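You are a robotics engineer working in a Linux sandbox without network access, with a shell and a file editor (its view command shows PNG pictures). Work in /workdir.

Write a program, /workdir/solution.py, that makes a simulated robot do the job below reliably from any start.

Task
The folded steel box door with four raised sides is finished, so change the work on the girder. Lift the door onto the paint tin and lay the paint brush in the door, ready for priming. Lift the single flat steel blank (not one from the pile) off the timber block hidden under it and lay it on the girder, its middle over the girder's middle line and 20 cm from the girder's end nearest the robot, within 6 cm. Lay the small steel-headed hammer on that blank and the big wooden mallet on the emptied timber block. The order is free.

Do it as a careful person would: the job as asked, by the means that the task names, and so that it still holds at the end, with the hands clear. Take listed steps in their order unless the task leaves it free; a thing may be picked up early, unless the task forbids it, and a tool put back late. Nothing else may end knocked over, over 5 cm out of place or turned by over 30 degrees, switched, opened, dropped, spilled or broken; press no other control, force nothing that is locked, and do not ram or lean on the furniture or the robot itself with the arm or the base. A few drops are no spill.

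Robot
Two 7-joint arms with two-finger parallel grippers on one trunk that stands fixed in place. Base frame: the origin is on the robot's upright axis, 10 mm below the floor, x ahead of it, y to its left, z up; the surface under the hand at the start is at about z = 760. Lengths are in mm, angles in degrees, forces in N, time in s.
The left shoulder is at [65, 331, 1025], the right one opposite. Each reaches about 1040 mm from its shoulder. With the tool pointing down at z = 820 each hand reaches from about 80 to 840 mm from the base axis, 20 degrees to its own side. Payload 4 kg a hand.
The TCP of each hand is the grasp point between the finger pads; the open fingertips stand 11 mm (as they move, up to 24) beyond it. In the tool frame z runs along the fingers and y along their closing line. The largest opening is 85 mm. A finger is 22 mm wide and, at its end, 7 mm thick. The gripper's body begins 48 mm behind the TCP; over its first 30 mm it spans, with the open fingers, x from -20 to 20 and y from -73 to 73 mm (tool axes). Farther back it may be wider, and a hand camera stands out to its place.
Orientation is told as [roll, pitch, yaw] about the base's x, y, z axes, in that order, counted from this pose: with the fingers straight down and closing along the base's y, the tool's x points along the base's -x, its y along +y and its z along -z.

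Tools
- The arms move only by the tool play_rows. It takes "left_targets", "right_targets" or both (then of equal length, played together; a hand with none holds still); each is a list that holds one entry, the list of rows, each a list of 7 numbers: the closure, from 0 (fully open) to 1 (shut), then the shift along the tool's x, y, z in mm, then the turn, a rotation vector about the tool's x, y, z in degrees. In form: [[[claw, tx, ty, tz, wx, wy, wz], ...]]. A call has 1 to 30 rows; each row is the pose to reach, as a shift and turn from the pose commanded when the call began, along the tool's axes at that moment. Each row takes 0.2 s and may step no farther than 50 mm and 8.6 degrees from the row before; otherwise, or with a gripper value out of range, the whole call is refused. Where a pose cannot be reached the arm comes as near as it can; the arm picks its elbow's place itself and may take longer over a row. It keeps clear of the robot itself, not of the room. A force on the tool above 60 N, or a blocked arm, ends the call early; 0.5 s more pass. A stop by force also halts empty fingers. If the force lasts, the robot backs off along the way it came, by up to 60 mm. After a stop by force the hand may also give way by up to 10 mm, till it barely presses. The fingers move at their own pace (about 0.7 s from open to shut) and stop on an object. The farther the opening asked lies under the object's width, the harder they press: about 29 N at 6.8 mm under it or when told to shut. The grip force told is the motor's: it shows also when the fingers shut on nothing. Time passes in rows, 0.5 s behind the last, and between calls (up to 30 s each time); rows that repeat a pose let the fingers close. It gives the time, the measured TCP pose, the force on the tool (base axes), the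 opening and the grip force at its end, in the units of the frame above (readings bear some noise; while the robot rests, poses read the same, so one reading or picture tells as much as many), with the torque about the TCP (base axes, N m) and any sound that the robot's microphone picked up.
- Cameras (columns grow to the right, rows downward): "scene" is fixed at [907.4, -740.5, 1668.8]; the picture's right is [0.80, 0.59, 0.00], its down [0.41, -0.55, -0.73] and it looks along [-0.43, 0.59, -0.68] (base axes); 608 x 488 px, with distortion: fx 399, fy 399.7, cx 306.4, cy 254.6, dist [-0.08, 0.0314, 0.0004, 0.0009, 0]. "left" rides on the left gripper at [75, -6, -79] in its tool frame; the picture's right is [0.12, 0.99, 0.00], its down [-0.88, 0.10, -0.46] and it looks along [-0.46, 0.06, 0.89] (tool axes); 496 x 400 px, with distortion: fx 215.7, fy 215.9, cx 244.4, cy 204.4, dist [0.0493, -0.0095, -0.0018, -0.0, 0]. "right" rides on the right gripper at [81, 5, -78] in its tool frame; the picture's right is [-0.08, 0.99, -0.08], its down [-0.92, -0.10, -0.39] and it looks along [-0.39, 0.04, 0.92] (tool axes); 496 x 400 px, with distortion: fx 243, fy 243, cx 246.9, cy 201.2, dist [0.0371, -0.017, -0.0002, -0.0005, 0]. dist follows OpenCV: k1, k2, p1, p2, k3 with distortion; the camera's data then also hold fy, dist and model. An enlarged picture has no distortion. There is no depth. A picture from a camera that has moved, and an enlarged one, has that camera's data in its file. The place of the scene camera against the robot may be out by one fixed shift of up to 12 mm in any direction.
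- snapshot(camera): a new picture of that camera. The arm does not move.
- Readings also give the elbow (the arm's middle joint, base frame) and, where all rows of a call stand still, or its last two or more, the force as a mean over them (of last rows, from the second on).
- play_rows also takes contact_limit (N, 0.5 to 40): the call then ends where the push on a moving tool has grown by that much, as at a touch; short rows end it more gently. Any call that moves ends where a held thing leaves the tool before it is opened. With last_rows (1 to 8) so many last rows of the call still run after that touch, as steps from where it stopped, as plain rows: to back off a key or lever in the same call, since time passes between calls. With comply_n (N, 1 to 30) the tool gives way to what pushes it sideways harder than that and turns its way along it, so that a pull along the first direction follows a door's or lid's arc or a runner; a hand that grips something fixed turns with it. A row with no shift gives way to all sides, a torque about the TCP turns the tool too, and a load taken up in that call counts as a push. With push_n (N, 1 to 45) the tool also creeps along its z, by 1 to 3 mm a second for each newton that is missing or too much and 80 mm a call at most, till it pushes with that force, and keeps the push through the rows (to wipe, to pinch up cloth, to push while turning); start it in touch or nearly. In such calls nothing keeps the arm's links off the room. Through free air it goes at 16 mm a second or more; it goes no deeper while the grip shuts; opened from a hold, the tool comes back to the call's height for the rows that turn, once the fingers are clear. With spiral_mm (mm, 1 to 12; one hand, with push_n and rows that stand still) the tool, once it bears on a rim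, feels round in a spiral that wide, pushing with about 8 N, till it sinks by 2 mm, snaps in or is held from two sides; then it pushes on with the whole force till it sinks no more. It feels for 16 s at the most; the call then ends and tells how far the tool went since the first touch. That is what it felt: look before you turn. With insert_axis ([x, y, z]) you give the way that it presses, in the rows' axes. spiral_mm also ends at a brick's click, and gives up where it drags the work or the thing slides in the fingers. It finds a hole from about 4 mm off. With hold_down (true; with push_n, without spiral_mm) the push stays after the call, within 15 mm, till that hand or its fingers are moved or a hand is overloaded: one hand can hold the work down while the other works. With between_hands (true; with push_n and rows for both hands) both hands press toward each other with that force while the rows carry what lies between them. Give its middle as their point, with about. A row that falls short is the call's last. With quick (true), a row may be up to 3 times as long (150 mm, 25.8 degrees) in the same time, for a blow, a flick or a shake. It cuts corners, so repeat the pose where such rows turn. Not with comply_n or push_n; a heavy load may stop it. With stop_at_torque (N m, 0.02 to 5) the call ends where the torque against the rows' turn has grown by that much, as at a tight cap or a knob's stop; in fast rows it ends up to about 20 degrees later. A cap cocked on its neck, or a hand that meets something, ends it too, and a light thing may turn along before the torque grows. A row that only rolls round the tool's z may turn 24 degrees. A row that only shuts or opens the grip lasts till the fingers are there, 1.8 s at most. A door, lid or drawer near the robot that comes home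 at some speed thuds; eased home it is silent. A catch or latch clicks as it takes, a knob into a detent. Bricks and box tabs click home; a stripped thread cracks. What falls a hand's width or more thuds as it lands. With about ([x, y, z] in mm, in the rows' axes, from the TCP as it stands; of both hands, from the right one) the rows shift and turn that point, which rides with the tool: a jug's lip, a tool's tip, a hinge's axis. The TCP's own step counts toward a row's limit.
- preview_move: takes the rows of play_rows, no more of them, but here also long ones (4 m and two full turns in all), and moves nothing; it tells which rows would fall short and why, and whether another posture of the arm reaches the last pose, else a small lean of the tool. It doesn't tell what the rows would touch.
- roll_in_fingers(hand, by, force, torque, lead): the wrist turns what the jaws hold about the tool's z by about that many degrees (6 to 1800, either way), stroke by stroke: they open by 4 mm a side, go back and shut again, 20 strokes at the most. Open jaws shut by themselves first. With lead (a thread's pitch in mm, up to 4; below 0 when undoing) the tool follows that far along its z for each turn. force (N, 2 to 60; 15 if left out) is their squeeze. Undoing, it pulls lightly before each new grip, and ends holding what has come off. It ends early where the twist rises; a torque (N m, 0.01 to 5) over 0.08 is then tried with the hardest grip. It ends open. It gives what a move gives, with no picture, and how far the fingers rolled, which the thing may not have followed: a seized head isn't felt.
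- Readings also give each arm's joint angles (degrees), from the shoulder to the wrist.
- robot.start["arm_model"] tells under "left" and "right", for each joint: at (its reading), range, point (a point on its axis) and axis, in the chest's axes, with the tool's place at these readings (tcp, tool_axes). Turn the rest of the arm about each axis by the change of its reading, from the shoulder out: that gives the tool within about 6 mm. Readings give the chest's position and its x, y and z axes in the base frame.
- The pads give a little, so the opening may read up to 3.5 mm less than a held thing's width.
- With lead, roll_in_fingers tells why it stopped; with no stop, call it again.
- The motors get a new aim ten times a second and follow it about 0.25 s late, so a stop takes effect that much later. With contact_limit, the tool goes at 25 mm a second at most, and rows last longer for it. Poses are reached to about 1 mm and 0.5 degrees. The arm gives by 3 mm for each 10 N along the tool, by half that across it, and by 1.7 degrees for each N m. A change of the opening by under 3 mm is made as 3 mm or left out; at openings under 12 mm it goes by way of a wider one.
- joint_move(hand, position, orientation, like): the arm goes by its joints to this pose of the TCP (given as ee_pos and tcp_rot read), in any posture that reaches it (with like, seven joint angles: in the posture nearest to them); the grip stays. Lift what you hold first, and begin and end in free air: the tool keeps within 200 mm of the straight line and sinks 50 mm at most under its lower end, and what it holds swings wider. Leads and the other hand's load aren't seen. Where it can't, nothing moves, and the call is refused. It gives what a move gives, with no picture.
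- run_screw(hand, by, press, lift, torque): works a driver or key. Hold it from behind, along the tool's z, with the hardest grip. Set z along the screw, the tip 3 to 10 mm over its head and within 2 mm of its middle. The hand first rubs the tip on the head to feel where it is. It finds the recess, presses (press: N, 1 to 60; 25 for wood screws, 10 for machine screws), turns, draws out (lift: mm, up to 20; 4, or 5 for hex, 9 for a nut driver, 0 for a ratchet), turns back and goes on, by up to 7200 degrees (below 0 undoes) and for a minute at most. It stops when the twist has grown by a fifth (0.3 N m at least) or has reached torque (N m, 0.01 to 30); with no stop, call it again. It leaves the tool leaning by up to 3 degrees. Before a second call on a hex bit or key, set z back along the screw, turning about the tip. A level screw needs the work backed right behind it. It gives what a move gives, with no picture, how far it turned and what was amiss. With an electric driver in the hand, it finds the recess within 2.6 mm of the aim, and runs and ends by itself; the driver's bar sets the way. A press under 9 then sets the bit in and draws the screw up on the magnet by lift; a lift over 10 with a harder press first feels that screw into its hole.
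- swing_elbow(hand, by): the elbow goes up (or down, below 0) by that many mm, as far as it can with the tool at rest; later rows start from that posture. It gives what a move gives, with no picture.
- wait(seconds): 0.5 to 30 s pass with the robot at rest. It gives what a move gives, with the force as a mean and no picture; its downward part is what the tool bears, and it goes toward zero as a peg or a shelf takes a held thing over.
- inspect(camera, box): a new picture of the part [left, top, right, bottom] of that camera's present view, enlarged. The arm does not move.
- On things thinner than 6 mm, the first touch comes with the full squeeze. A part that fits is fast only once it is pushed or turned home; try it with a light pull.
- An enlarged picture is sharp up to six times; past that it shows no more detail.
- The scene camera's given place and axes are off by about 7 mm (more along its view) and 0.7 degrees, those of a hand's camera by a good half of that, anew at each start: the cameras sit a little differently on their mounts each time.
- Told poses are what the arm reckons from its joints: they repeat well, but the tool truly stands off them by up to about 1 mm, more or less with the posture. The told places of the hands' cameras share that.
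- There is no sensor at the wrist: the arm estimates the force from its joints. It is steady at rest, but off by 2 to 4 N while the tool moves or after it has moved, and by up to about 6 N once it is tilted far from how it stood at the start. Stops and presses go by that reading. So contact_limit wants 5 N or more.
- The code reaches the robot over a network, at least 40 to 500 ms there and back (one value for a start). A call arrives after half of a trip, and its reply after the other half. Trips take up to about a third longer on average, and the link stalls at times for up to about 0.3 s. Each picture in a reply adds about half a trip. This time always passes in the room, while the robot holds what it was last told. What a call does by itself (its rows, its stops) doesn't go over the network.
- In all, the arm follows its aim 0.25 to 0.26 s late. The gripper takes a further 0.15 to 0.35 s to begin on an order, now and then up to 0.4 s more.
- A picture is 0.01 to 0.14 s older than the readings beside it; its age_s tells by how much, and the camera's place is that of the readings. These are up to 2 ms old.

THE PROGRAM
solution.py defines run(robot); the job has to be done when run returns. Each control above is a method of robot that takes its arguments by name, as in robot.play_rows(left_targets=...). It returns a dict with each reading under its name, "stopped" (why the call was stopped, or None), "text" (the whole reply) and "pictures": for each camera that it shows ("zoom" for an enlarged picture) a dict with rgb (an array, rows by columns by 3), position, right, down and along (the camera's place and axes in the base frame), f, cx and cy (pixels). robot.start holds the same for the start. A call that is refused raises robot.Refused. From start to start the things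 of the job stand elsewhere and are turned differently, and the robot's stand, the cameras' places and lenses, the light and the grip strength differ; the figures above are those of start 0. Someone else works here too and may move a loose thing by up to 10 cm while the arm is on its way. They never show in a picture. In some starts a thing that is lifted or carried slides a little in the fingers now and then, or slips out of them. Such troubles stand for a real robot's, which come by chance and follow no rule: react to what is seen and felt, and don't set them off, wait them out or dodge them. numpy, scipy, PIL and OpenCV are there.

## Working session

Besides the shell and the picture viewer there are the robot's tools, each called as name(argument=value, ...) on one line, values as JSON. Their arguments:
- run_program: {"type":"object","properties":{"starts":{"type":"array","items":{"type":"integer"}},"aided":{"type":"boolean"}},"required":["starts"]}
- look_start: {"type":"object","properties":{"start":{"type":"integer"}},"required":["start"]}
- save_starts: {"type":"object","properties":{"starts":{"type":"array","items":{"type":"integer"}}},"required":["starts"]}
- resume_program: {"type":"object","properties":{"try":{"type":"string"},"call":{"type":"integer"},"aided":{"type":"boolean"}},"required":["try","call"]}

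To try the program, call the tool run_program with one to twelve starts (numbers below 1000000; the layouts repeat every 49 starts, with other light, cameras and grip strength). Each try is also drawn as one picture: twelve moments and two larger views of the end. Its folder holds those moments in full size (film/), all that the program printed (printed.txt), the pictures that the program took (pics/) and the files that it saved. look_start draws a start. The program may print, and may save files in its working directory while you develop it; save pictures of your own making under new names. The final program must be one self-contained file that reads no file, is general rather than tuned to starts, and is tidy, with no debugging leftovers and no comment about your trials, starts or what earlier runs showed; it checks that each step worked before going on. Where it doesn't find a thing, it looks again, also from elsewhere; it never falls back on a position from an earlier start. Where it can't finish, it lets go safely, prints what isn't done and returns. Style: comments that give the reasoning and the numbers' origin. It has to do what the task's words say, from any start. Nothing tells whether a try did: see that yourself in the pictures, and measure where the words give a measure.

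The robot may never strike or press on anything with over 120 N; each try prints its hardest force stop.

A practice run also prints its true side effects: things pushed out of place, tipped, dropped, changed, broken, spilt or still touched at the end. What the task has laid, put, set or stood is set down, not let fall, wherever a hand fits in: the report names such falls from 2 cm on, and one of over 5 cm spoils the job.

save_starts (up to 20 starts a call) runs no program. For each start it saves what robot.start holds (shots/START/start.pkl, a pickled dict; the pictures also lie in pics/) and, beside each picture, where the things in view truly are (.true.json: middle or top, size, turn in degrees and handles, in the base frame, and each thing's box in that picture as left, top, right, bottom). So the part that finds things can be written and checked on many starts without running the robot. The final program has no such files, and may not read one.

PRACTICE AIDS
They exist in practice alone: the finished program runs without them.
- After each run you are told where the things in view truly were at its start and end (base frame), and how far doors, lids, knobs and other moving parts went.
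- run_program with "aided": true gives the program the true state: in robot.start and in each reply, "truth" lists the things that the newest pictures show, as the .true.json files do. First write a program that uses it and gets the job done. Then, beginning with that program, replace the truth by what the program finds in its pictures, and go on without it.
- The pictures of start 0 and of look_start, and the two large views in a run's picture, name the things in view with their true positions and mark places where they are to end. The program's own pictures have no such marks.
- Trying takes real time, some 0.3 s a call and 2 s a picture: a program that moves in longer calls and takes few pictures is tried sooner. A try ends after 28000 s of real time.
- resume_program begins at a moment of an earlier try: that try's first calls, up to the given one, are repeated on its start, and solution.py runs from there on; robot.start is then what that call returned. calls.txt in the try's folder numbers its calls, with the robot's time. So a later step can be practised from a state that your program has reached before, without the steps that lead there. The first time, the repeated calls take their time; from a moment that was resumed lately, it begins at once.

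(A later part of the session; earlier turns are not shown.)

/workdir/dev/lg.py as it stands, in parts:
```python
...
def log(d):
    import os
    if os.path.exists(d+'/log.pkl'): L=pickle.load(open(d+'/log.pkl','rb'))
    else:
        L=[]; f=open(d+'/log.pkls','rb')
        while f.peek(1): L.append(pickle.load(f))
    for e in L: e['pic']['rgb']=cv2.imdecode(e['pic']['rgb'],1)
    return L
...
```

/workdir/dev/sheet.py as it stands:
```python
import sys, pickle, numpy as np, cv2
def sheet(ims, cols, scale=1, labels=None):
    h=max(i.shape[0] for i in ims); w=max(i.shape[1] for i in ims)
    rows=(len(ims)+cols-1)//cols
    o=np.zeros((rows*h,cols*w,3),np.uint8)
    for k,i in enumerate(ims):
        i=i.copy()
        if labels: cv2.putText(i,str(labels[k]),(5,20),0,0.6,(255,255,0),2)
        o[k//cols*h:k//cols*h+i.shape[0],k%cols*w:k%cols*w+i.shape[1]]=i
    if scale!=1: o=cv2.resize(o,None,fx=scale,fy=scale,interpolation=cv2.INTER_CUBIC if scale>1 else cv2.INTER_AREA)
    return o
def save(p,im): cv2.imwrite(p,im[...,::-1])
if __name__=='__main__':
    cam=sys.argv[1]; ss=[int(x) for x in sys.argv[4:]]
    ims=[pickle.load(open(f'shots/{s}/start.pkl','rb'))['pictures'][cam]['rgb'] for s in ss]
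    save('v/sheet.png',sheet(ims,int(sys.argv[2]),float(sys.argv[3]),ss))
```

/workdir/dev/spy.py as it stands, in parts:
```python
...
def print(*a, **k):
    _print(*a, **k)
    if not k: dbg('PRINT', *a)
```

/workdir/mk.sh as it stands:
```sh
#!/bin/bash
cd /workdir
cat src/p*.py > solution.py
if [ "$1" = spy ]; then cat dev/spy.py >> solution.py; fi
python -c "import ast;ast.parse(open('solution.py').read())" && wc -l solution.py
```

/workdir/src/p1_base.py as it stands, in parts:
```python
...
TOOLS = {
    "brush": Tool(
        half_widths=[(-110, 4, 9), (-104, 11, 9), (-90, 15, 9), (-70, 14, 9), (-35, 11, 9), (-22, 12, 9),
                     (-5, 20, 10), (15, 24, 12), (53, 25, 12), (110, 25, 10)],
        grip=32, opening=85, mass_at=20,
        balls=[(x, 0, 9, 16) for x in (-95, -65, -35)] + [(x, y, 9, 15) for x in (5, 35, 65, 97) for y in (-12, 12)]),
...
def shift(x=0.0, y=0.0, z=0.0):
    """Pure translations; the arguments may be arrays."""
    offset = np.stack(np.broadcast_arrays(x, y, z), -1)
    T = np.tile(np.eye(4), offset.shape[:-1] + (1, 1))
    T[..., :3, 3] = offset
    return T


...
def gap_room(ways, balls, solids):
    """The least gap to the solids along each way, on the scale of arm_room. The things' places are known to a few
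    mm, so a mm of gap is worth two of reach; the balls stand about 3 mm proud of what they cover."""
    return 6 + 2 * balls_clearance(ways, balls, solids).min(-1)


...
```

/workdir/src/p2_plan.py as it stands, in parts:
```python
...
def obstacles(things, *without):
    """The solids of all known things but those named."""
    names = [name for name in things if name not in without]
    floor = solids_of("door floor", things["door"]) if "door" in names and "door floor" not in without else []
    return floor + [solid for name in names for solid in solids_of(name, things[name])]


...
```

```bash
cd /workdir && sed -n 1,45p runs/018_start103/dbg.txt | cut -c1-260; cat dev/spy.py; cat dev/rep.py dev/cl.py dev/res.py dev/lg.py
```

```text
 seen door #12 margin 0.30 [665.  -2. 936.] 177 err [2. 1. 0.] tilt 0
 seen blank #12 margin 0.20 [585. 382. 936.] 177 err [0. 1. 1.] tilt 0
 seen tin #12 margin 0.17 [ 814. -434.  759.] 0 err [2. 1. 1.] tilt 0
 seen brush #12 margin 0.26 [378.   5. 759.] -165 err [1. 0. 0.] tilt 0
 seen mallet #12 margin 0.23 [350. 315. 759.] -94 err [0. 0. 1.] tilt 5
 seen hammer #12 margin 0.16 [ 457. -296.  759.] -135 err [1. 0. 0.] tilt 1
table 758.8 758.0
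CARRY brush to door room 49 right goal [665.  -2. 937.] cpu 17
  confirm brush #13 fit 0.86 share 1.00 in_sight 0.88 [1. 0. 1.]
  confirm brush #14 fit 0.84 share 0.93 in_sight 0.87 [1. 0. 0.]
   c39 t=102 r p=[345, -2, 793] F=[0, -1, 1] w=0.0 g=27 stopped in row 1 (right hand): the force on the tool passed its limit 
PRINT While moving the brush: the fingers did not shut on it.
   truth moved paint brush [377.0, 5.0, 766.0] [425.0, 49.0, 766.0] -170.0 0
  find brush #16 fit 0.09 share 1.00 in_sight 0.09 [7. 0. 9.]
 seen brush #16 margin 0.28 [425.  49. 759.] -170 err [0. 0. 1.] tilt 0
CARRY brush to door room 25 right goal [665.  -2. 937.] cpu 21
  confirm brush #17 fit 0.91 share 0.87 in_sight 0.95 [0. 0. 1.]
  confirm brush #18 fit 0.90 share 0.88 in_sight 0.93 [1. 1. 0.]
   c54 t=142 r p=[392, 43, 784] F=[0, -3, -3] w=50.8 g=34 
   c55 t=149 r p=[391, 44, 1058] F=[-2, -1, -2] w=50.8 g=33 
   c56 t=152 r p=[632, -9, 1061] F=[-4, -1, -1] w=50.8 g=33 
   truth moved folded box door [667.0, -1.0, 935.0] [897.0, -72.0, 935.0] -101.0 0
   truth moved paint brush [425.0, 49.0, 766.0] [657.0, -3.0, 1021.0] -168.0 42
  support door #19 fit 0.34 share 0.21 in_sight 0.60 [ 0. 11.  1.]
   c58 t=154 r p=[633, -10, 1000] F=[-3, -2, 3] w=50.8 g=34 
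   c59 t=160 r p=[632, -10, 960] F=[-2, 1, 0] w=50.8 g=34 stopped in row 27 (right hand): the force on the tool changed by as mu
   truth moved folded box door [897.0, -72.0, 935.0] [923.0, -76.0, 935.0] -105.0 0
   truth moved paint brush [657.0, -3.0, 1021.0] [663.0, -3.0, 943.0] -169.0 0
  find brush #21 fit 0.89 share 1.00 in_sight 0.89 [2. 1. 2.]
 seen brush #21 margin 0.29 [663.  -4. 937.] -169 err [0. 1. 1.] tilt 0
  find tin #23 fit 0.64 share 0.84 in_sight 0.66 [0. 1. 1.]
 seen tin #23 margin 0.26 [ 814. -435.  759.] -2 err [1. 2. 1.] tilt 0
CARRY door to tin room 24 left right goal [ 814. -435.  917.] cpu 40
  confirm door #25 fit 0.14 share 0.60 in_sight 0.12 [7. 8. 6.]
PRINT While moving the door: the door is no longer where it was seen.
  find door #27 fit 0.10 share 0.71 in_sight 0.11 [ 6.  1. 10.]
 seen door #27 margin 0.15 [921. -77. 936.] 165 err [2. 2. 1.] tilt 0
  find brush #29 fit 0.87 share 0.97 in_sight 0.88 [0. 1. 1.]
 seen brush #29 margin 0.27 [664.  -4. 937.] -169 err [0. 1. 0.] tilt 0
  find tin #31 fit 0.64 share 0.84 in_sight 0.67 [0. 0. 1.]
 seen tin #31 margin 0.26 [ 814. -435.  759.] -5 err [1. 2. 0.] tilt 0
CARRY door to tin room 27 left right goal [ 814. -435.  917.] cpu 60
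  confirm door #33 fit 0.79 share 0.68 in_sight 0.90 [1. 2. 1.]
  confirm door #35 fit 0.75 share 0.54 in_sight 0.93 [1. 2. 1.]
   c117 t=317 l p=[856, 83, 972] F=[5, 0, 2] w=2.8 g=34 


# ======== development instrumentation (appended by mk.sh spy)
import pickle, time
np.set_printoptions(precision=1, suppress=True, linewidth=200)
NAMES = {'door':('folded box door',90),'blank':('sheet metal blank',90),'block':('timber block',90),'tin':('paint tin',0),'brush':('paint brush',0),'hammer':('ball-pein hammer',0),'mallet':('wooden mallet',0),'girder':('steel girder',90)}
RAW, LOG, TAG = {}, [], ['start']
def dbg(*a): print(*a, file=open('dbg.txt', 'a'))
def true_pose(k):
    t = RAW.get(NAMES[k][0])
    if t: return lying(*t['centre'], t['yaw'] + NAMES[k][1]) @ shift(-800 * (k == 'girder'))
def terr(k, T):
    return '' if true_pose(k) is None else 'err %s tilt %s' % (apart(k, true_pose(k), T).round(), RAW[NAMES[k][0]]['tilt'])
def wrap(cls, name):
    def deco(f):
        old = getattr(cls, name); setattr(cls, name, lambda self, *a, **k: f(old, self, *a, **k))
    return deco
@wrap(Eyes, 'view')
def _(old, self, hand, reply=None):
    tag = 'start' if reply else TAG[0]
    reply = reply or self.arms.robot.snapshot(camera=hand)
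    for t in reply.get('truth') or []:
        o = RAW.get(t['name'])
        if o and t['name'] in [v[0] for v in NAMES.values()] and np.linalg.norm(np.subtract(o['centre'], t['centre'])) > 3: dbg('   truth moved', t['name'], o['centre'], t['centre'], t['yaw'], t['tilt'])
        RAW[t['name']] = t
    pic = dict(reply['pictures'][hand]); pic['rgb'] = cv2.imencode('.png', pic['rgb'])[1]
    e = dict(tag=tag, hand=hand, pic=pic, poses={k: self.arms.pose(k) for k in HANDS}, widths={k: self.arms.width(k) for k in HANDS},
             raw={k: v for k, v in RAW.items() if 'moves' not in v}, things=dict(self.things), girder=LOG[0] if LOG else (true_pose('door') @ shift(-166, 0, -178) if RAW else None))
    LOG.append(e['girder']); pickle.dump(e, open('log.pkls', 'ab'))
    return old(self, hand, reply)
@wrap(Eyes, 'survey')
def _(old, self, askew=0):
    TAG[0] = 'resurvey x' if askew else 'survey'; return old(self, askew)
@wrap(Eyes, 'look_round')
def _(old, self):
    old(self); dbg('table %.1f' % self.table, RAW and RAW['steel girder']['foot_top_z'][0])
@wrap(Eyes, 'accept')
def _(old, self, name, margin, pose):
    dbg(' seen', name, '#%d margin %.2f' % (len(LOG), margin), pose[:3, 3].round(), round(yaw_of(pose)), terr(name, pose)); old(self, name, margin, pose)
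@wrap(Eyes, 'look_at')
def _(old, self, name):
    TAG[0] = 'find ' + name; r = old(self, name)
    if not r: dbg(' NOT SEEN', name, len(LOG))
    return r
@wrap(Eyes, 'where_expected')
def _(old, self, name, views, held=None):
    s, m = old(self, name, views, held); dbg('  %s #%d fit %.2f share %.2f in_sight %.2f' % (TAG[0], len(LOG), *s[:3]), apart(name, self.things[name], s.pose).round()); return s, m
@wrap(Eyes, 'has_moved')
def _(old, self, name, hands, **k):
    TAG[0] = ('support ' if k else 'confirm ') + name; return old(self, name, hands, **k)
@wrap(Job, 'carry')
def _(old, self, name, carry, support):
    dbg('CARRY', name, 'to', support, 'room %.0f' % carry.room, *carry.holds, 'goal', carry.goal[:3, 3].round(), 'cpu %.0f' % time.process_time()); return old(self, name, carry, support)
CALLS = [0]
@wrap(Arms, 'call')
def _(old, self, control, **k):
    keep = lambda l: {a: b for a, b in l.items() if a not in ('pictures', 'truth', 'text')}
    try:
        s = old(self, control, **k)
    except Setback as e:
        dbg('   REFUSED', str(e)[:90], {a: np.round(b, 1).tolist() if a != 'hand' else b for a, b in k.items() if 'targets' not in a}, 'from', self.readings.get(k.get('hand', '') + '_joint angles'))
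        pickle.dump((None, control, k, str(e), keep(self.readings)), open('calls.pkls', 'ab')); raise
    l = self.readings; CALLS[0] += 1; n = CALLS[0] + len(LOG) - 2
    if CALLS[0] == 1: pickle.dump((0, 'start', {}, None, keep(self.robot.start)), open('calls.pkls', 'ab'))
    pickle.dump((n, control, k, s, keep(l)), open('calls.pkls', 'ab'))
    for h in HANDS:
        if h + '_targets' in k and (s or self.closure[h] > 0.9) or s and k.get('hand') == h:
            dbg(f"   c{n} t={l['t']:.0f} {h[0]} p={np.round(l[h+'_ee_pos']).astype(int).tolist()} F={np.round(l[h+'_wrist_force']).astype(int).tolist()} w={l[h+'_grip_width']} g={l[h+'_finger_force']:.0f}", (s or '')[:70])
    return s
_print = print
def print(*a, **k):
    _print(*a, **k)
    if not k: dbg('PRINT', *a)
"""short report of runs"""
import sys,glob,re; sys.path.insert(0,'dev')
for d in sorted(sum((glob.glob(f'runs/{a}*') for a in sys.argv[1:]),[]),key=lambda d:(d[:8],int(d.split('start')[1]))):
    L=open(d+'/dbg.txt').read().split('\n'); m={}; e=0
    for l in L:
        r=re.match(r' seen (\w+) #\d+ margin (\S+)',l)
        if r:
            m[r[1]]=min(m.get(r[1],9),float(r[2])); r=re.search(r'err \[(.*?)\]',l)
            if r: e=max(e,*map(float,r[1].split()))
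    k=min(m,key=m.get); rooms=[(int(l.split('room ')[1].split()[0]),l.split()[1]) for l in L if l.startswith('CARRY')]
    g=[int(re.search(r'g=(\d+)',l)[1]) for l in L if 'w=1.' in l]
    print(d[5:],'carries',len(rooms),'room',min(rooms),'margin',k,m[k],'err',e,'grip',min(g,default=0),[l for l in L if l.startswith('table')][0],'refused',sum('REFUSED' in l for l in L))
    for i,l in enumerate(L):
        if l.startswith('PRINT') and 'All five' not in l or 'NOT SEEN' in l or 'stopped' in l and 'changed by as' not in l: print('     ',i,l[:170])
import pickle,sys,numpy as np
def calls(d):
    f=open(d+'/calls.pkls','rb'); C=[]
    while f.peek(1): C.append(pickle.load(f))
    return C
if __name__=='__main__':
    a,b=(int(x) for x in sys.argv[2:4]); last=0
    for n,c,k,s,l in calls(sys.argv[1]):
        last=n or last
        if a<=last<=b:
            hs=[k['hand']] if 'hand' in k else [h for h in('left','right') if h+'_targets' in k]
            for h in hs: print(n,c,h[0],'t%.0f'%l['t'],'p',np.round(l[h+'_ee_pos']).astype(int),'q',np.round(l[h+'_joint angles']).astype(int),'like',np.round(k.get('like',[])).astype(int),'F',np.round(l[h+'_wrist_force']).astype(int),'w',l[h+'_grip_width'],(s or '')[:50])
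"""res.py rundir logindex [body]: solution.py = spy build whose run() continues with the state at that picture"""
import sys,subprocess; sys.path.insert(0,'dev')
from pe import *
d,i=sys.argv[1],int(sys.argv[2])
L,V,n,table=cal(d); table,m,c=pickle.load(open(d+'/cal.pkl','rb'))
subprocess.run(['./mk.sh','spy'])
body=sys.argv[3] if len(sys.argv)>3 else "for name in STEPS: job.step(name)\njob.finish()"
body=''.join('    '+l+'\n' for l in body.split('\n'))
open('solution.py','a').write(f'''
def run(robot):
    job = Job(robot); e = job.eyes; e.table = {table}; arms = job.arms
    e.mounts = {{k: np.array(v) for k, v in { {k:v.tolist() for k,v in m.items()} }.items()}}
    e.things.update({{k: np.array(v) for k, v in { {k:v.tolist() for k,v in L[i]['things'].items()} }.items()}})
    job.edge = -150
'''+body)
import pickle,cv2,numpy as np
def log(d):
    import os
    if os.path.exists(d+'/log.pkl'): L=pickle.load(open(d+'/log.pkl','rb'))
    else:
        L=[]; f=open(d+'/log.pkls','rb')
        while f.peek(1): L.append(pickle.load(f))
    for e in L: e['pic']['rgb']=cv2.imdecode(e['pic']['rgb'],1)
    return L
if __name__=='__main__':
    import sys; from sheet import *
    L=log(sys.argv[1]); S=[(i,e) for i,e in enumerate(L) if any(e['tag'].startswith(a) or a==str(i) for a in sys.argv[4:])]
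    save('v/sheet.png',sheet([e['pic']['rgb'] for i,e in S],int(sys.argv[2]),float(sys.argv[3]),[f"{i} {e['tag']} {e['hand'][0]}" for i,e in S]))
```

```bash
cd /workdir && ls runs/018_start103 runs/018_start103/film 2>/dev/null | head -40; python dev/cl.py runs/018_start103 38 62; cd dev && python lg.py ../runs/018_start103 3 1 15 16 17 18 19 20 2>&1 | tail -3; cd ..; python -c "
import sys; sys.path.insert(0,'dev')
from lg import log
L=log('runs/018_start103')
for i in range(12,21): 
    r=L[i]['raw']; print(i,L[i]['tag'],r['folded box door']['centre'],r['folded box door']['yaw'],r['paint brush']['centre'],r['paint brush']['yaw'],r['paint brush']['tilt'])
"
```

```text
runs/018_start103:
calls.pkls
calls.txt
dbg.txt
film
film.png
log.pkls
pics
printed.txt
solution.py

runs/018_start103/film:
00_0s.png
01_47s.png
02_105s.png
03_160s.png
04_249s.png
05_362s.png
06_519s.png
07_714s.png
08_988s.png
09_1164s.png
10_1365s.png
11_1548s.png
38 play_rows r t101 p [344  -5 784] q [ 56  35   3 118  17  19 -54] like [] F [-2 -2  0] w 85.2 
39 play_rows r t102 p [345  -2 793] q [ 54  34   1 118  16  19 -53] like [] F [ 0 -1  1] w 0.0 stopped in row 1 (right hand): the force on the to
40 play_rows r t104 p [347  -2 793] q [ 54  34   2 118  16  19 -53] like [] F [-1  1  0] w 85.2 
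41 play_rows r t110 p [ 333   -7 1034] q [ 52  11  -3  98   9  63 -44] like [] F [-2 -1 -2] w 85.2 
42 play_rows r t112 p [ 334   -7 1138] q [ 52   8  -4  81   8  82 -41] like [] F [ 1  1 -1] w 85.2 
43 joint_move r t113 p [ 322  -16 1195] q [ 51   6  -4  74   7  90 -35] like [ 55   6   0  74   7  90 -35] F [ 0 -1  1] w 85.2 
45 joint_move r t118 p [ 396  -98 1186] q [  30   11    3   70  -10   97 -108] like [  27   11    0   69  -10   97 -109] F [-1  0  0] w 85.2 
47 joint_move r t125 p [ 381   41 1139] q [ 54  18  -1  68   8  85 -44] like [ 54  18   0  69   8  85 -44] F [-1 -3 -1] w 85.2 
48 play_rows r t127 p [ 381   41 1033] q [ 53  20  -1  86   9  67 -46] like [] F [ 1 -1  2] w 85.2 
49 play_rows r t128 p [ 381   41 1034] q [ 53  20  -1  86   9  67 -46] like [] F [ 1 -1  2] w 85.2 
51 play_rows r t137 p [381  41 837] q [ 55  34   1 104  12  35 -53] like [] F [ 0 -3  1] w 85.2 
53 play_rows r t140 p [392  44 783] q [ 54  41   2 104  13  27 -54] like [] F [-1 -1  0] w 85.2 
54 play_rows r t142 p [392  43 784] q [ 55  40   3 105  13  27 -54] like [] F [ 0 -3 -3] w 50.8 
55 play_rows r t149 p [ 391   44 1058] q [ 52  20  -1  80   8  71 -45] like [] F [-2 -1 -2] w 50.8 
56 play_rows r t152 p [ 632   -9 1061] q [ 31  42   0  42   3  84 -19] like [] F [-4 -1 -1] w 50.8 
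58 play_rows r t154 p [ 633  -10 1000] q [ 31  42   0  55   4  71 -20] like [] F [-3 -2  3] w 50.8 
59 play_rows r t160 p [632 -10 960] q [ 31  43   0  59   4  66 -20] like [] F [-2  1  0] w 50.8 stopped in row 27 (right hand): the force on the t
60 play_rows r t162 p [631  -9 959] q [ 31  44   0  58   4  68 -20] like [] F [ 0 -1  0] w 85.2 
61 play_rows r t165 p [ 622  -12 1016] q [ 31  41   0  54   4  75 -20] like [] F [ 1 -1 -2] w 85.2 
62 play_rows r t166 p [ 621  -12 1034] q [ 31  40   0  51   4  78 -20] like [] F [-1 -2 -2] w 85.2 
12 confirm brush [667.0, -1.0, 935.0] -93.0 [377.0, 5.0, 766.0] -165.0 0
13 confirm brush [667.0, -1.0, 935.0] -93.0 [377.0, 5.0, 766.0] -165.0 0
14 find brush [667.0, -1.0, 935.0] -93.0 [425.0, 49.0, 766.0] -170.0 0
15 find brush [667.0, -1.0, 935.0] -93.0 [425.0, 49.0, 766.0] -170.0 0
16 confirm brush [667.0, -1.0, 935.0] -93.0 [425.0, 49.0, 766.0] -170.0 0
17 confirm brush [667.0, -1.0, 935.0] -93.0 [425.0, 49.0, 766.0] -170.0 0
18 support door [897.0, -72.0, 935.0] -101.0 [657.0, -3.0, 1021.0] -168.0 42
19 find brush [923.0, -76.0, 935.0] -105.0 [663.0, -3.0, 943.0] -169.0 0
20 find brush [923.0, -76.0, 935.0] -105.0 [663.0, -3.0, 943.0] -169.0 0
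```

```bash
cd /workdir && python dev/lg.py runs/018_start103 3 1 14 16 17 18 19 20; ls v/sheet.png
```

```text
v/sheet.png
```

View /workdir/v/sheet.png

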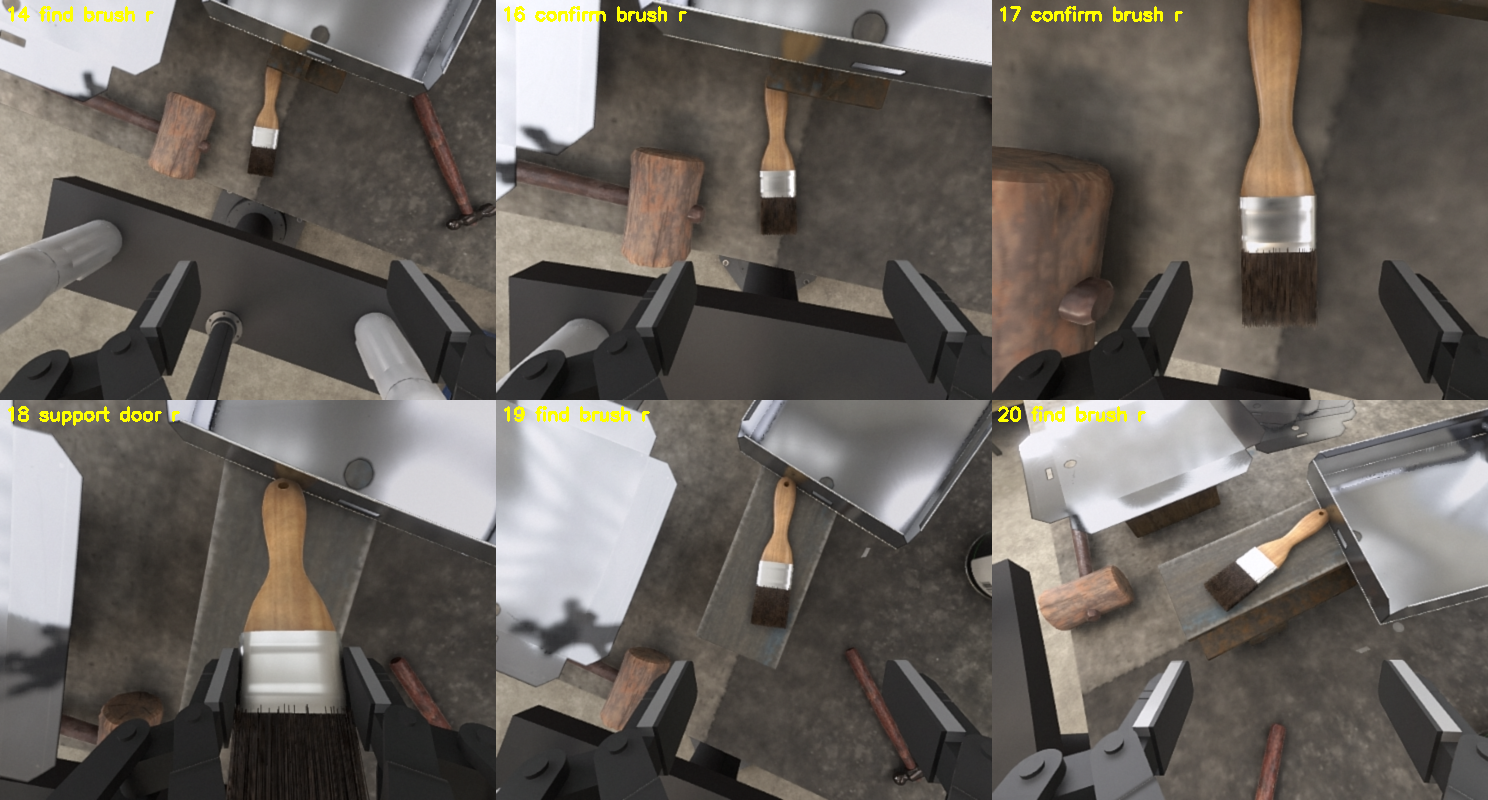

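```bash
cd /workdir && export OMP_NUM_THREADS=1 && cat dev/pe.py | head -40; cat > dev/u1.py <<'E'
import sys; sys.path.insert(0,'dev')
from pe import *
from lg import log
L=log('runs/018_start103'); th=L[16]['things']
solids=obstacles(th,'brush'); tool=TOOLS['brush']
for z in (10,60,120,160,170,200,275): print(z,[round(float(gap_room((th['brush']@shift(z=z))[None],tool.balls,[s]))) for s in solids])
E
python dev/u1.py; for s in 101 103 109 92; do echo == $s; grep -n -A12 "CARRY mallet" runs/018_start$s/dbg.txt | cut -c1-170 | head -48; done
```

```text
import sys,time,glob,os; sys.path.insert(0,'dev')
for f in sorted(glob.glob('src/p[1-4]*.py')): exec(compile(open(f).read(),f,'exec'))
from lg import log
from sheet import sheet,save
np.set_printoptions(precision=1,suppress=True,linewidth=200)
NAMES = {'door':('folded box door',90),'blank':('sheet metal blank',90),'block':('timber block',90),'tin':('paint tin',0),'brush':('paint brush',0),'hammer':('ball-pein hammer',0),'mallet':('wooden mallet',0)}
def view_of(e):
    v=View(e['pic'],e['hand'],e['poses'][e['hand']],e['widths'][e['hand']]); v.rgb=cv2.undistort(e['pic']['rgb'],v.K,np.array(e['pic']['dist'])); return v
def true_things(e):
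    raw=e['raw']; table=raw['steel girder']['foot_top_z'][0]; g=raw['steel girder']; o={'girder':lying(*g['centre'][:2],table,0)}; a=o['girder'][:2,3]-e['girder'][:2,3]; o['girder']=o['girder']@spin(Z,np.degrees(np.arctan2(a[1],a[0])))@shift(-800)
    for k,(n,dy) in NAMES.items():
        if n not in raw: continue
        t=raw[n]; z={'door':t['centre'][2]-1,'blank':t['centre'][2]-1,'brush':t['centre'][2]-9,'hammer':t['centre'][2]-12,'mallet':t['centre'][2]-32}.get(k,table)
        if abs(z-table)<4: z=table
        o[k]=lying(*t['centre'][:2],z,t['yaw']+dy)
    return table,o
def survey_of(L): return [e for e in L if e['tag'] in('start','survey') and e['hand']!='scene']
import pickle
def cal(d):
    """log, views (calibrated), table"""
    L=[e for e in log(d) if e['hand']!='scene']; V=[view_of(e) for e in L]; n=len(survey_of(L)); f=d+'/cal.pkl'
    if not os.path.exists(f):
        table,m=calibrate(V[:n]); pickle.dump((table,m,[v.camera for v in V[:n]]),open(f,'wb'))
    table,m,c=pickle.load(open(f,'rb'))
    for i,v in enumerate(V): v.camera=c[i] if i<n else v.told@m[v.hand]
    return L,V,n,table
def crop(v,T,hx,hy,s,im=None):
    y,x=np.mgrid[hy:-hy:-s,-hx:hx:s]; p=v.pixels(carried(T,np.stack([x,y,0*x],-1))).astype(np.float32)
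    return cv2.remap(v.rgb if im is None else im,p[...,0],p[...,1],cv2.INTER_CUBIC),cv2.remap(v.free,p[...,0],p[...,1],cv2.INTER_NEAREST)
def err(name,T,true):
    D=seen_from(true,T); p=LOOKS[name][1]; return D[0,3],D[1,3],(wrapped(yaw_of(D)*360/p)*p/360 if p>1 else 0)
def overlay(v,name,T,size=(480,400),part=None):
    E=EDGES[name]; at,out,sh=edges_in(v,v.free,E,T); sel=sh&((E.part==part) if part is not None else True)
    if sel.sum()<3: return np.zeros((size[1],size[0],3),np.uint8)
    lo,hi=at[sel].min(0)-8,at[sel].max(0)+8; k=min((np.array(size)/(hi-lo)).min(),8); o=np.array(size)/2-k*(lo+hi)/2
    im=cv2.warpAffine(v.rgb,np.array([[k,0,o[0]],[0,k,o[1]]]),size,flags=cv2.INTER_CUBIC)
    for p,n in zip(at[sh]*k+o,out[sh]):
        cv2.line(im,tuple(p.round().astype(int)),tuple((p+5*n).round().astype(int)),(0,255,255),1); cv2.circle(im,tuple(p.round().astype(int)),1,(0,255,0),-1)
    return im
10 [290, 325, 455, 683, 290, -38, 453, 373, 491, 973, 144, 329, 716, 496]
60 [190, 239, 396, 645, 191, -38, 394, 300, 491, 973, 144, 331, 721, 504]
120 [70, 155, 349, 616, 72, -38, 346, 236, 491, 973, 167, 364, 745, 536]
160 [-10, 128, 336, 609, -2, -38, 334, 218, 491, 974, 215, 404, 770, 571]
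170 [-24, 128, 336, 609, -9, -22, 334, 218, 491, 974, 230, 416, 777, 580]
200 [36, 128, 336, 609, -9, 38, 339, 226, 495, 979, 277, 454, 802, 613]
275 [186, 170, 356, 621, 97, 188, 392, 297, 533, 1005, 410, 565, 878, 710]
== 101
95:CARRY mallet to block room 67 left goal [462. 605. 922.] cpu 56
96-  confirm mallet #48 fit 0.39 share 0.38 in_sight 0.58 [3. 1. 1.]
97-  confirm mallet #49 fit 0.23 share 0.30 in_sight 0.24 [1. 2. 0.]
98-   c199 t=558 l p=[282, 387, 797] F=[0, 0, -2] w=70.0 g=0 stopped in row 6 (left hand): the force on the tool changed by as much
99-PRINT While moving the mallet: the move was stopped: stopped in row 6 (left hand): the force on the tool changed by as much as was asked; the commanded pose now lies o
100-  find mallet #51 fit 0.84 share 0.84 in_sight 0.90 [2. 1. 0.]
101- seen mallet #51 margin 0.24 [267. 444. 755.] -75 err [1. 1. 0.] tilt 5
102:CARRY mallet to block room 69 left goal [462. 605. 922.] cpu 58
103-  confirm mallet #52 fit 0.79 share 0.67 in_sight 0.89 [0. 0. 0.]
104-  confirm mallet #53 fit 0.47 share 0.54 in_sight 0.55 [1. 0. 1.]
105-   c218 t=610 l p=[282, 388, 794] F=[1, 1, 0] w=26.4 g=43 
106-   c219 t=616 l p=[282, 387, 1080] F=[1, 1, -9] w=26.4 g=44 
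107-   c220 t=618 l p=[282, 389, 1118] F=[0, 0, -9] w=26.4 g=43 
108-   c221 t=622 l p=[586, 600, 1118] F=[-1, -1, -9] w=26.4 g=44 
109-   truth moved wooden mallet [268.0, 443.0, 786.0] [529.0, 603.0, 1111.0] -2.0 3
110-  support block #54 fit 0.25 share 0.00 in_sight 0.00 [0. 0. 0.]
111-   c223 t=627 l p=[525, 603, 976] F=[1, 3, -9] w=26.4 g=44 
112-   c224 t=630 l p=[517, 603, 967] F=[1, 1, -6] w=26.4 g=44 stopped in row 12 (left hand): the force on the tool changed by as muc
113-   truth moved wooden mallet [529.0, 603.0, 1111.0] [461.0, 606.0, 954.0] -2.0 9
114-  find mallet #56 fit 0.69 share 0.86 in_sight 0.72 [1. 0. 0.]
== 103
290:CARRY mallet to block room 57 left goal [513. 385. 926.] cpu 186
291-  confirm mallet #91 fit 0.42 share 0.38 in_sight 0.66 [6. 2. 1.]
292-  confirm mallet #92 fit 0.37 share 0.55 in_sight 0.43 [2. 2. 0.]
293-PRINT While moving the mallet: the mallet is no longer where it was seen.
294-  find mallet #94 fit 0.83 share 0.84 in_sight 0.88 [0. 1. 0.]
295- seen mallet #94 margin 0.23 [350. 315. 759.] -93 err [0. 0. 1.] tilt 5
296:CARRY mallet to block room 57 left goal [513. 385. 926.] cpu 187
297-   c482 t=1454 l p=[346, 259, 800] F=[2, -1, 1] w=70.0 g=0 stopped in row 6 (left hand): the force on the tool changed by as much
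298-PRINT While moving the mallet: the move was stopped: stopped in row 6 (left hand): the force on the tool changed by as much as was asked; the commanded pose now lies 
299-  find mallet #96 fit 0.83 share 0.84 in_sight 0.88 [1. 0. 0.]
300- seen mallet #96 margin 0.23 [350. 317. 759.] -93 err [1. 0. 1.] tilt 5
301:CARRY mallet to block room 68 left goal [513. 385. 926.] cpu 188
302-   c499 t=1500 l p=[346, 257, 797] F=[2, -2, 1] w=26.4 g=34 
303-   c500 t=1507 l p=[347, 257, 1083] F=[4, -1, -9] w=26.4 g=34 
304-   c501 t=1508 l p=[346, 257, 1122] F=[2, -2, -8] w=26.4 g=34 
305-   c502 t=1514 l p=[639, 377, 1122] F=[2, -2, -7] w=26.4 g=34 
306-   truth moved wooden mallet [350.0, 316.0, 789.0] [582.0, 381.0, 1131.0] -3.0 14
307-  support block #97 fit 0.25 share 0.00 in_sight 0.00 [0. 0. 0.]
308-   c504 t=1518 l p=[579, 382, 982] F=[6, -2, 1] w=26.4 g=34 
309-   c505 t=1521 l p=[568, 382, 970] F=[4, 0, -3] w=26.4 g=34 stopped in row 13 (left hand): the force on the tool changed by as muc
310-   truth moved wooden mallet [582.0, 381.0, 1131.0] [511.0, 385.0, 957.0] -3.0 10
311-  find mallet #99 fit 0.71 share 0.86 in_sight 0.74 [5. 1. 2.]
312- seen mallet #99 margin 0.23 [508. 384. 936.] -2 err [3. 1. 2.] tilt 10
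313-PRINT All five things are seen in their places.
== 109
79:CARRY mallet to block room 64 left goal [472. 487. 912.] cpu 45
80-  confirm mallet #42 fit 0.41 share 0.23 in_sight 0.90 [5. 2. 1.]
81-  confirm mallet #43 fit 0.34 share 0.54 in_sight 0.41 [2. 1. 0.]
82-PRINT While moving the mallet: the mallet is no longer where it was seen.
83-  find mallet #45 fit 0.84 share 0.84 in_sight 0.90 [0. 0. 0.]
84- seen mallet #45 margin 0.24 [320. 370. 745.] -86 err [1. 0. 0.] tilt 5
85:CARRY mallet to block room 64 left goal [472. 487. 912.] cpu 46
86-   c181 t=569 l p=[324, 313, 787] F=[0, -1, 0] w=70.0 g=0 stopped in row 6 (left hand): the force on the tool changed by as much
87-PRINT While moving the mallet: the move was stopped: stopped in row 6 (left hand): the force on the tool changed by as much as was asked; the commanded pose now lies o
88-  find mallet #47 fit 0.84 share 0.84 in_sight 0.89 [2. 0. 0.]
89- seen mallet #47 margin 0.24 [320. 372. 745.] -86 err [1. 0. 0.] tilt 5
90:CARRY mallet to block room 51 left goal [472. 471. 912.] cpu 46
91-   c196 t=612 l p=[324, 312, 784] F=[0, 1, 2] w=26.2 g=32 
92-   c197 t=619 l p=[322, 314, 1070] F=[0, -2, -9] w=26.2 g=32 
93-   c198 t=621 l p=[324, 313, 1109] F=[-2, -2, -9] w=26.2 g=32 
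94-   c199 t=627 l p=[597, 478, 1111] F=[0, -1, -8] w=26.2 g=32 
95-   truth moved wooden mallet [320.0, 371.0, 776.0] [540.0, 474.0, 1111.0] 4.0 6
96-  support block #48 fit 0.25 share 0.00 in_sight 0.00 [0. 0. 0.]
97-   c201 t=633 l p=[536, 476, 969] F=[0, -1, -2] w=26.2 g=32 
98-   c202 t=636 l p=[527, 473, 956] F=[0, -2, -3] w=26.2 g=32 stopped in row 14 (left hand): the force on the tool changed by as muc
99-   truth moved wooden mallet [540.0, 474.0, 1111.0] [490.0, 464.0, 946.0] 8.0 8
100-   truth moved wooden mallet [490.0, 464.0, 946.0] [499.0, 462.0, 947.0] 9.0 8
101-  find mallet #50 fit 0.33 share 0.86 in_sight 0.39 [5. 9. 6.]
102- seen mallet #50 margin 0.02 [494. 463. 922.] 8 err [5. 2. 3.] tilt 8
== 92
93:CARRY mallet to block room 74 left goal [536. 415. 913.] cpu 63
94-  confirm mallet #48 fit 0.41 share 0.38 in_sight 0.66 [0. 4. 3.]
95-  confirm mallet #49 fit 0.35 share 0.52 in_sight 0.44 [4. 1. 1.]
96-PRINT While moving the mallet: the mallet is no longer where it was seen.
97-  find mallet #51 fit 0.86 share 0.84 in_sight 0.92 [0. 0. 0.]
98- seen mallet #51 margin 0.26 [375. 323. 745.] -91 err [0. 0. 2.] tilt 5
99:CARRY mallet to block room 74 left goal [536. 415. 913.] cpu 64
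100-   c209 t=585 l p=[375, 266, 785] F=[-2, 1, 5] w=26.4 g=25 
101-   c210 t=592 l p=[375, 271, 1070] F=[1, -1, -8] w=26.4 g=25 
102-   c211 t=594 l p=[375, 266, 1110] F=[1, 0, -8] w=26.4 g=25 
103-   c212 t=598 l p=[660, 412, 1110] F=[-2, 3, -10] w=26.4 g=25 
104-   truth moved wooden mallet [375.0, 323.0, 777.0] [602.0, 413.0, 1102.0] -2.0 5
105-  support block #52 fit 0.25 share 0.00 in_sight 0.00 [0. 0. 0.]
106-   c214 t=604 l p=[599, 413, 968] F=[-1, 2, -10] w=26.4 g=25 
107-   c215 t=607 l p=[590, 414, 957] F=[0, 1, -8] w=26.4 g=25 stopped in row 13 (left hand): the force on the tool changed by as muc
108-   truth moved wooden mallet [602.0, 413.0, 1102.0] [537.0, 414.0, 945.0] -1.0 9
109-  find mallet #54 fit 0.72 share 0.86 in_sight 0.76 [1. 1. 1.]
110- seen mallet #54 margin 0.24 [537. 414. 923.] -1 err [0. 0. 1.] tilt 9
111-  find door #56 fit 0.80 share 0.68 in_sight 0.90 [0. 1. 0.]
```

```bash
cd /workdir && cat src/p2_plan.py
```

```text
# ---------------------------------------------------------------- planning the carries
# One hand's share of a carry. grip: the tool's pose in the thing's frame. approach: poses from free air
# into the grip. retreat: the way out again, in the thing's frame. posture: joint angles to begin in.
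Hold = namedtuple("Hold", "grip approach retreat posture")
# way: the thing's poses from where it lies to where it is set down; the last leg goes by feel. goal: where it is to end.
Carry = namedtuple("Carry", "cost room holds way goal")

SHEET_OPENING = 34.0       # fingers apart round a sheet: 15 mm a side for errors of sight
SHEET_LIFT = 45.0          # clears girder, block and tin even with a droop of 5 degrees
LANDING = 35.0             # from this height on, a thing is lowered by feel
FINGER_HALF_WIDTH = 11.0


def obstacles(things, *without):
    """The solids of all known things but those named."""
    names = [name for name in things if name not in without]
    floor = solids_of("door floor", things["door"]) if "door" in names and "door floor" not in without else []
    return floor + [solid for name in names for solid in solids_of(name, things[name])]


def level_way(start, goal, lift, bulge=0.0, steps=4):
    """Up by `lift`, across while turning (bowed away from the robot by `bulge`) and down onto the goal."""
    share = np.linspace(0, 1, steps + 1)
    place = start[:3, 3] + share[:, None] * (goal[:3, 3] - start[:3, 3])
    yaw = yaw_of(start) + share * wrapped(yaw_of(goal) - yaw_of(start))
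    height = max(start[2, 3], goal[2, 3]) + lift
    across = lying(place[:, 0] + bulge * np.sin(np.pi * share), place[:, 1], height, yaw)
    return np.array([start, *across, shift(z=LANDING) @ goal, goal])


def finger_tip(opening):
    """How far the tips stand beyond the TCP; they swing forward as the fingers close."""
    return np.interp(opening, (0, 40, 70, 85), (24, 22, 16, 11))


def tip_below_tcp(lean, opening=0):
    lean = np.radians(np.abs(lean))
    return finger_tip(opening) * np.cos(lean) + FINGER_HALF_WIDTH * np.sin(lean)


def shunned(hand, grips, failed):
    """An extra cost for grips turned within 8 degrees of a failed hold, so that a new try differs from the last."""
    turns = [holds[hand].grip[:3, :3] for holds in failed if hand in holds]
    return 25 * sum(np.linalg.norm(grips[..., :3, :3] - turn, axis=(-2, -1)) < 0.2 for turn in turns)


def door_grips(hand):
    """Pinches from above on this hand's long side of the door, and their places along that side.

    Leaning the tool lengthens the arm's reach. The hand's body then comes down toward the rim behind the
    fingers, so a leaning pinch sits higher, and beyond 45 degrees only where the body is past the door's end."""
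    along, lean, roll = combinations(np.arange(-135, 136, 15.0), (-15, 0, 15, 25, 35, 45, 55), (0, 180))
    height = np.maximum(5 + tip_below_tcp(lean), np.interp(lean, (35, 45), (30, 36)))
    to_end = DOOR[0] + along
    over_end_rim = height - RIM + (to_end * np.cos(np.radians(lean)) - 20) / np.sin(np.radians(np.maximum(lean, 1)))
    usable = (over_end_rim > 4) & ((roll == 0) | (lean <= 25)) & ((lean <= 45) | (to_end <= 65))
    grips = shift(along, SIDE[hand] * (DOOR[1] - 0.5), height) @ pointing(0, lean, roll)
    return grips[usable], along[usable], lean[usable]


def plan_door(door, goal, things, failed):
    """Two pinches that bring the door from where it lies to the goal.

    The left arm cannot reach every place of the tin. Then the door is set down on the tin short of the goal,
    toward the left shoulder, and the right hand draws it the rest of the way."""
    toward_left = (SHOULDER["left"] - goal[:3, 3]) * [1, 1, 0]
    toward_left /= np.linalg.norm(toward_left)
    solids = obstacles(things, "door")
    best = None
    for short in (0, 25, 50, 75, 100, 125, 150):
        way = level_way(door, shift(*(short * toward_left)) @ goal, SHEET_LIFT)
        rated = {}
        for hand in HANDS:
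            grips, along, lean = door_grips(hand)
            # In and out along the fingers, a little back toward the robot so that the reach does not grow.
            above = shift(-45, 0, 25) @ grips @ shift(z=-75)
            clear = grips @ shift(z=-75)
            end = goal if hand == "right" else way[-1]
            poses = [door @ above, door @ clear, *(T @ grips for T in way), end @ grips, end @ clear]
            poses = np.stack(poses, 1)
            room, posture = arm_room(hand, poses, solids=solids)
            room = np.minimum(room, gap_room(poses, hand_balls(SHEET_OPENING), solids))
            cost = unease(room) + 0.12 * np.abs(lean) + shunned(hand, grips, failed)
            rated[hand] = cost, room, along, grips, poses, posture
        # The weight hangs best on the line between the hands; 40 mm off it asks 5 N of each grip.
        off_line = np.abs(rated["left"][2][:, None] + rated["right"][2]) / 2
        cost = rated["left"][0][:, None] + rated["right"][0] + 0.006 * off_line ** 2 + 0.5 * short
        picks = dict(zip(HANDS, np.unravel_index(cost.argmin(), cost.shape)))
        if best is None or cost.min() < best.cost:
            holds = {}
            for hand, i in picks.items():
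                grips, poses, posture = rated[hand][3:]
                holds[hand] = Hold(grips[i], [*poses[i, :3]], [grips[i] @ shift(z=-75)], posture[i])
            best = Carry(cost.min(), min(rated[hand][1][i] for hand, i in picks.items()), holds, way, goal)
        if best.cost < 0.5 * (short + 25):
            break
    return best


def round_about(T, shifts, turns):
    """The pose shifted along x and y and turned about the upright through it, in every combination."""
    x, y, turn = combinations(shifts, shifts, turns)
    return lying(T[0, 3] + x, T[1, 3] + y, T[2, 3], turn) @ shift(*-T[:3, 3]) @ T


def blank_grips(hand, near=None):
    """Level grips on this hand's side of the blank: all over it, or finely spaced near the given one.

    Each comes with its way out: clear of the sheet, up past its edge, and on up to over the grip."""
    s, outline = SIDE[hand], blank_outline()
    if near is None:      # the fingers close along the upright, and the camera is on the side away from the sheet
        x, y, heading = combinations(np.r_[-170:-90:10, -90:151:30], np.arange(115, 190, 10.0), np.arange(-20, 101, 10.0))
        grips = lying(x, s * y, 0.5, -s * heading) @ spin(Y, 90) @ spin(Z, 90 * s)
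    else:
        grips = round_about(near, np.arange(-12, 13, 4.0), np.arange(-9, 10, 3.0))
    pad = [(u, 0, w) for u in (-11, 11) for w in (-10, 22)]
    fingers = [(u, 0, w) for u in (-20, 20) for w in (-40, -20)] + pad
    corners = np.array([(-46, -200), (-55, -130), (-55, -92), (-38, -78), (-20, -76), (-20, -48), (20, -48),
                        (20, -76), (105, -76), (105, -125)], float)
    body = [(u, 0, w) for a, b in zip(corners, corners[1:]) for u, w in np.linspace(a, b, 4)]

    def depth(T, points):
        return inside(outline, carried(T, points)[..., :2])

    grips = grips[(depth(grips, pad).min(-1) > 1) & (depth(grips, body).max(-1) < -8)]
    pairs = []
    for bearing in (-35, 0, 35, 70):        # out along the fingers, or askew
        step = -(spin(Z, -s * bearing) @ grips)[:, :3, 2]
        way_out = shift(*np.moveaxis(step[:, None] * np.arange(10, 131, 10.0)[:, None], -1, 0)) @ grips[:, None]
        free = depth(way_out, fingers).max(-1) < -13
        first = free.argmax(-1)
        grazes = np.logical_or.accumulate(depth(way_out, body).max(-1) > -7, 1)
        rows = np.arange(len(grips))
        pairs.append(np.stack([grips, way_out[rows, first]], 1)[free.any(-1) & ~grazes[rows, first]])
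    pairs = np.concatenate(pairs)
    up, hover = shift(z=40) @ pairs[:, 1:], shift(z=150) @ pairs[:, :1]
    return np.concatenate([pairs, up, 0.6 * up + 0.4 * hover, hover], 1)


class BlankPlanner:
    """Plans the blank's carry. Girder, block and door leave little room for level hands, so they mostly take the
    two near corners. What does not depend on the door is worked out once, so that many places of the door can be
    weighed against the room they leave."""

    # (lift, bulge). A level hand reaches 69 mm below its fingers and has to pass over block, girder and door. A
    # higher or more bowed way keeps the wrists from coming too near their shoulders.
    WAYS = ((100, 0), (130, 0), (130, 60), (130, 120), (200, 120), (200, 180))

    def __init__(self, things, failed=(), near=None):
        """Takes a coarse choice of all goals and grips, or a fine choice of those near a given carry."""
        self.start = things["blank"]
        self.solids, self.block = obstacles(things, "blank", "door"), solids_of("block", things["block"])
        self.balls = hand_balls(SHEET_OPENING)
        asked = things["girder"] @ shift(BLANK_FROM_END, 0, TRESTLE)
        if near is None:
            dx, dy, yaw = combinations((-28, -14, 0, 14, 28), (-16, 0, 16), np.arange(-37.5, 41, 7.5))
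            goals = asked @ lying(dx, dy, 0, yaw)
        else:
            goals = round_about(near.goal, np.arange(-12, 13, 6.0), np.arange(-6, 7, 3.0))
        # Of the 60 mm allowed, up to 35 are spent on room for the hands; the rest is kept for errors.
        self.goals = goals[np.linalg.norm((goals - asked)[:, :2, 3], axis=-1) < 35]
        off = seen_from(asked, self.goals)
        self.goal_cost = off[:, :2, 3] ** 2 @ (0.012, 0.025) + 0.15 * np.abs(yaw_of(off))
        if "mallet" in things:      # a hand still has to come down past the blank onto its handle
            handle = seen_from(self.goals, things["mallet"] @ shift(TOOLS["mallet"].grip))[:, :2, 3]
            self.goal_cost += unease(-inside(blank_outline(), handle) - 45)
        self.grips, self.grip_cost, self.room = {}, {}, {}
        for hand in HANDS:
            grips = blank_grips(hand, near and near.holds[hand].grip)
            at_start = self.room_at(hand, self.start, grips, (0, -30, 30))
            keep = np.argsort(-at_start)[:max(60, (at_start > 12).sum())]
            grips, rooms = grips[keep], []
            for goal in self.goals:
                halfway = [level_way(self.start, goal, *way, 2)[2] @ grips[:, :1, :, :] for way in self.WAYS[::5]]
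                between_ends = np.max([arm_room(hand, poses, (0,))[0] for poses in halfway], 0)
                rooms.append(np.min([at_start[keep], between_ends, self.room_at(hand, goal, grips, (0,))], 0))
            self.grips[hand], self.room[hand] = grips, np.array(rooms)
            # With a lever of over 150 mm, the sheet's weight begins to prise a weak grip open.
            lever = np.maximum(-grips[:, 0, 0, 3], 0)
            self.grip_cost[hand] = 0.1 * lever + 0.01 * np.maximum(lever - 150, 0) ** 2 + shunned(hand, grips[:, 0], failed)

    def room_at(self, hand, blank, grips, swivels):
        """The room of each grip, its way out and its way up."""
        poses = blank @ grips[:, :-1]
        return np.minimum(gap_room(poses, self.balls, self.solids), arm_room(hand, poses, swivels, self.block)[0])

    def estimate(self, door):
        """For each goal: the cost that does not depend on the grips, and the least cost of each grip."""
        solids, outline = [Solid(door, DOOR, 0, 0, RIM)], blank_outline()
        rim = [(*p, 0, 0) for a, b in zip(outline, np.roll(outline, -1, 0)) for p in np.linspace(a, b, 6)[:-1]]
        beside_door = [gap_room(goal @ self.grips["right"][:, :2], self.balls, solids) for goal in self.goals]
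        room = dict(self.room, right=np.minimum(self.room["right"], beside_door))
        fixed = self.goal_cost + unease(gap_room(self.goals[:, None], rim, solids))
        return fixed, {hand: unease(room[hand]) + self.grip_cost[hand] for hand in HANDS}

    def least_cost(self, door):
        fixed, cost = self.estimate(door)
        return (fixed + cost["left"].min(1) + cost["right"].min(1)).min()

    def plan(self, door):
        """The best carry with the door at this pose."""
        fixed, cost = self.estimate(door)
        at_least = fixed + cost["left"].min(1) + cost["right"].min(1)
        solids = self.solids + [Solid(door, DOOR, 0, 0, RIM)]
        best = None
        for g, (lift, bulge) in itertools.product(np.argsort(at_least)[:40], self.WAYS):
            detour = 0.04 * (lift - 100 + bulge)
            if best is not None and at_least[g] + detour > best.cost:
                continue
            way = level_way(self.start, self.goals[g], lift, bulge, 6)
            total, least, holds = fixed[g] + detour, np.inf, {}
            for hand in HANDS:
                few = np.argsort(cost[hand][g])[:30]
                grips = self.grips[hand][few]
                approach = way[0] @ grips[:, ::-1]
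                poses = np.concatenate([approach, way[1:-1] @ grips[:, :1], way[-1] @ grips], 1)
                room, posture = arm_room(hand, poses, solids=solids)
                room = np.minimum(room, gap_room(poses, self.balls, solids))
                price = unease(room) + self.grip_cost[hand][few]
                i = price.argmin()
                total, least = total + price[i], min(least, room[i])
                holds[hand] = Hold(grips[i, 0], [*approach[i]], [*grips[i, 1:]], posture[i])
            if best is None or total < best.cost:
                best = Carry(total, least, holds, way, self.goals[g])
        return best


def plan_blank(things, failed):
    coarse = BlankPlanner(things, failed).plan(things["door"])
    return BlankPlanner(things, failed, near=coarse).plan(things["door"])


def door_goals(things):
    """Poses of the door on the tin, and what each costs. Its turn is free. It is set off the tin's middle, away
    from the girder, only for room, and by no more than half the lid's radius."""
    tin, along = things["tin"], yaw_of(things["girder"])
    yaw, off = combinations(np.arange(-48, 25, 8.0), (0, 18, 36))
    goals = lying(*tin[:3, 3], along) @ lying(0, -off, TIN_HEIGHT, yaw)
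    return goals, 0.1 * np.abs(yaw) + 0.035 * off ** 2


def choose_door_carry(things, failed):
    """The door's carry that is easiest together with the blank's carry after it."""
    planner = BlankPlanner(things) if "blank" in things else None
    goals, costs = door_goals(things)
    best, best_cost = None, np.inf
    floor = planner.least_cost(shift(z=-1000)) if planner else 0
    for i in np.argsort(costs):
        if costs[i] + floor > best_cost:
            break
        total = costs[i] + (planner.least_cost(goals[i]) if planner else 0)
        if total < best_cost:
            carry = plan_door(things["door"], goals[i], things, failed)
            if total + carry.cost < best_cost:
                best, best_cost = carry, total + carry.cost
    return best
```

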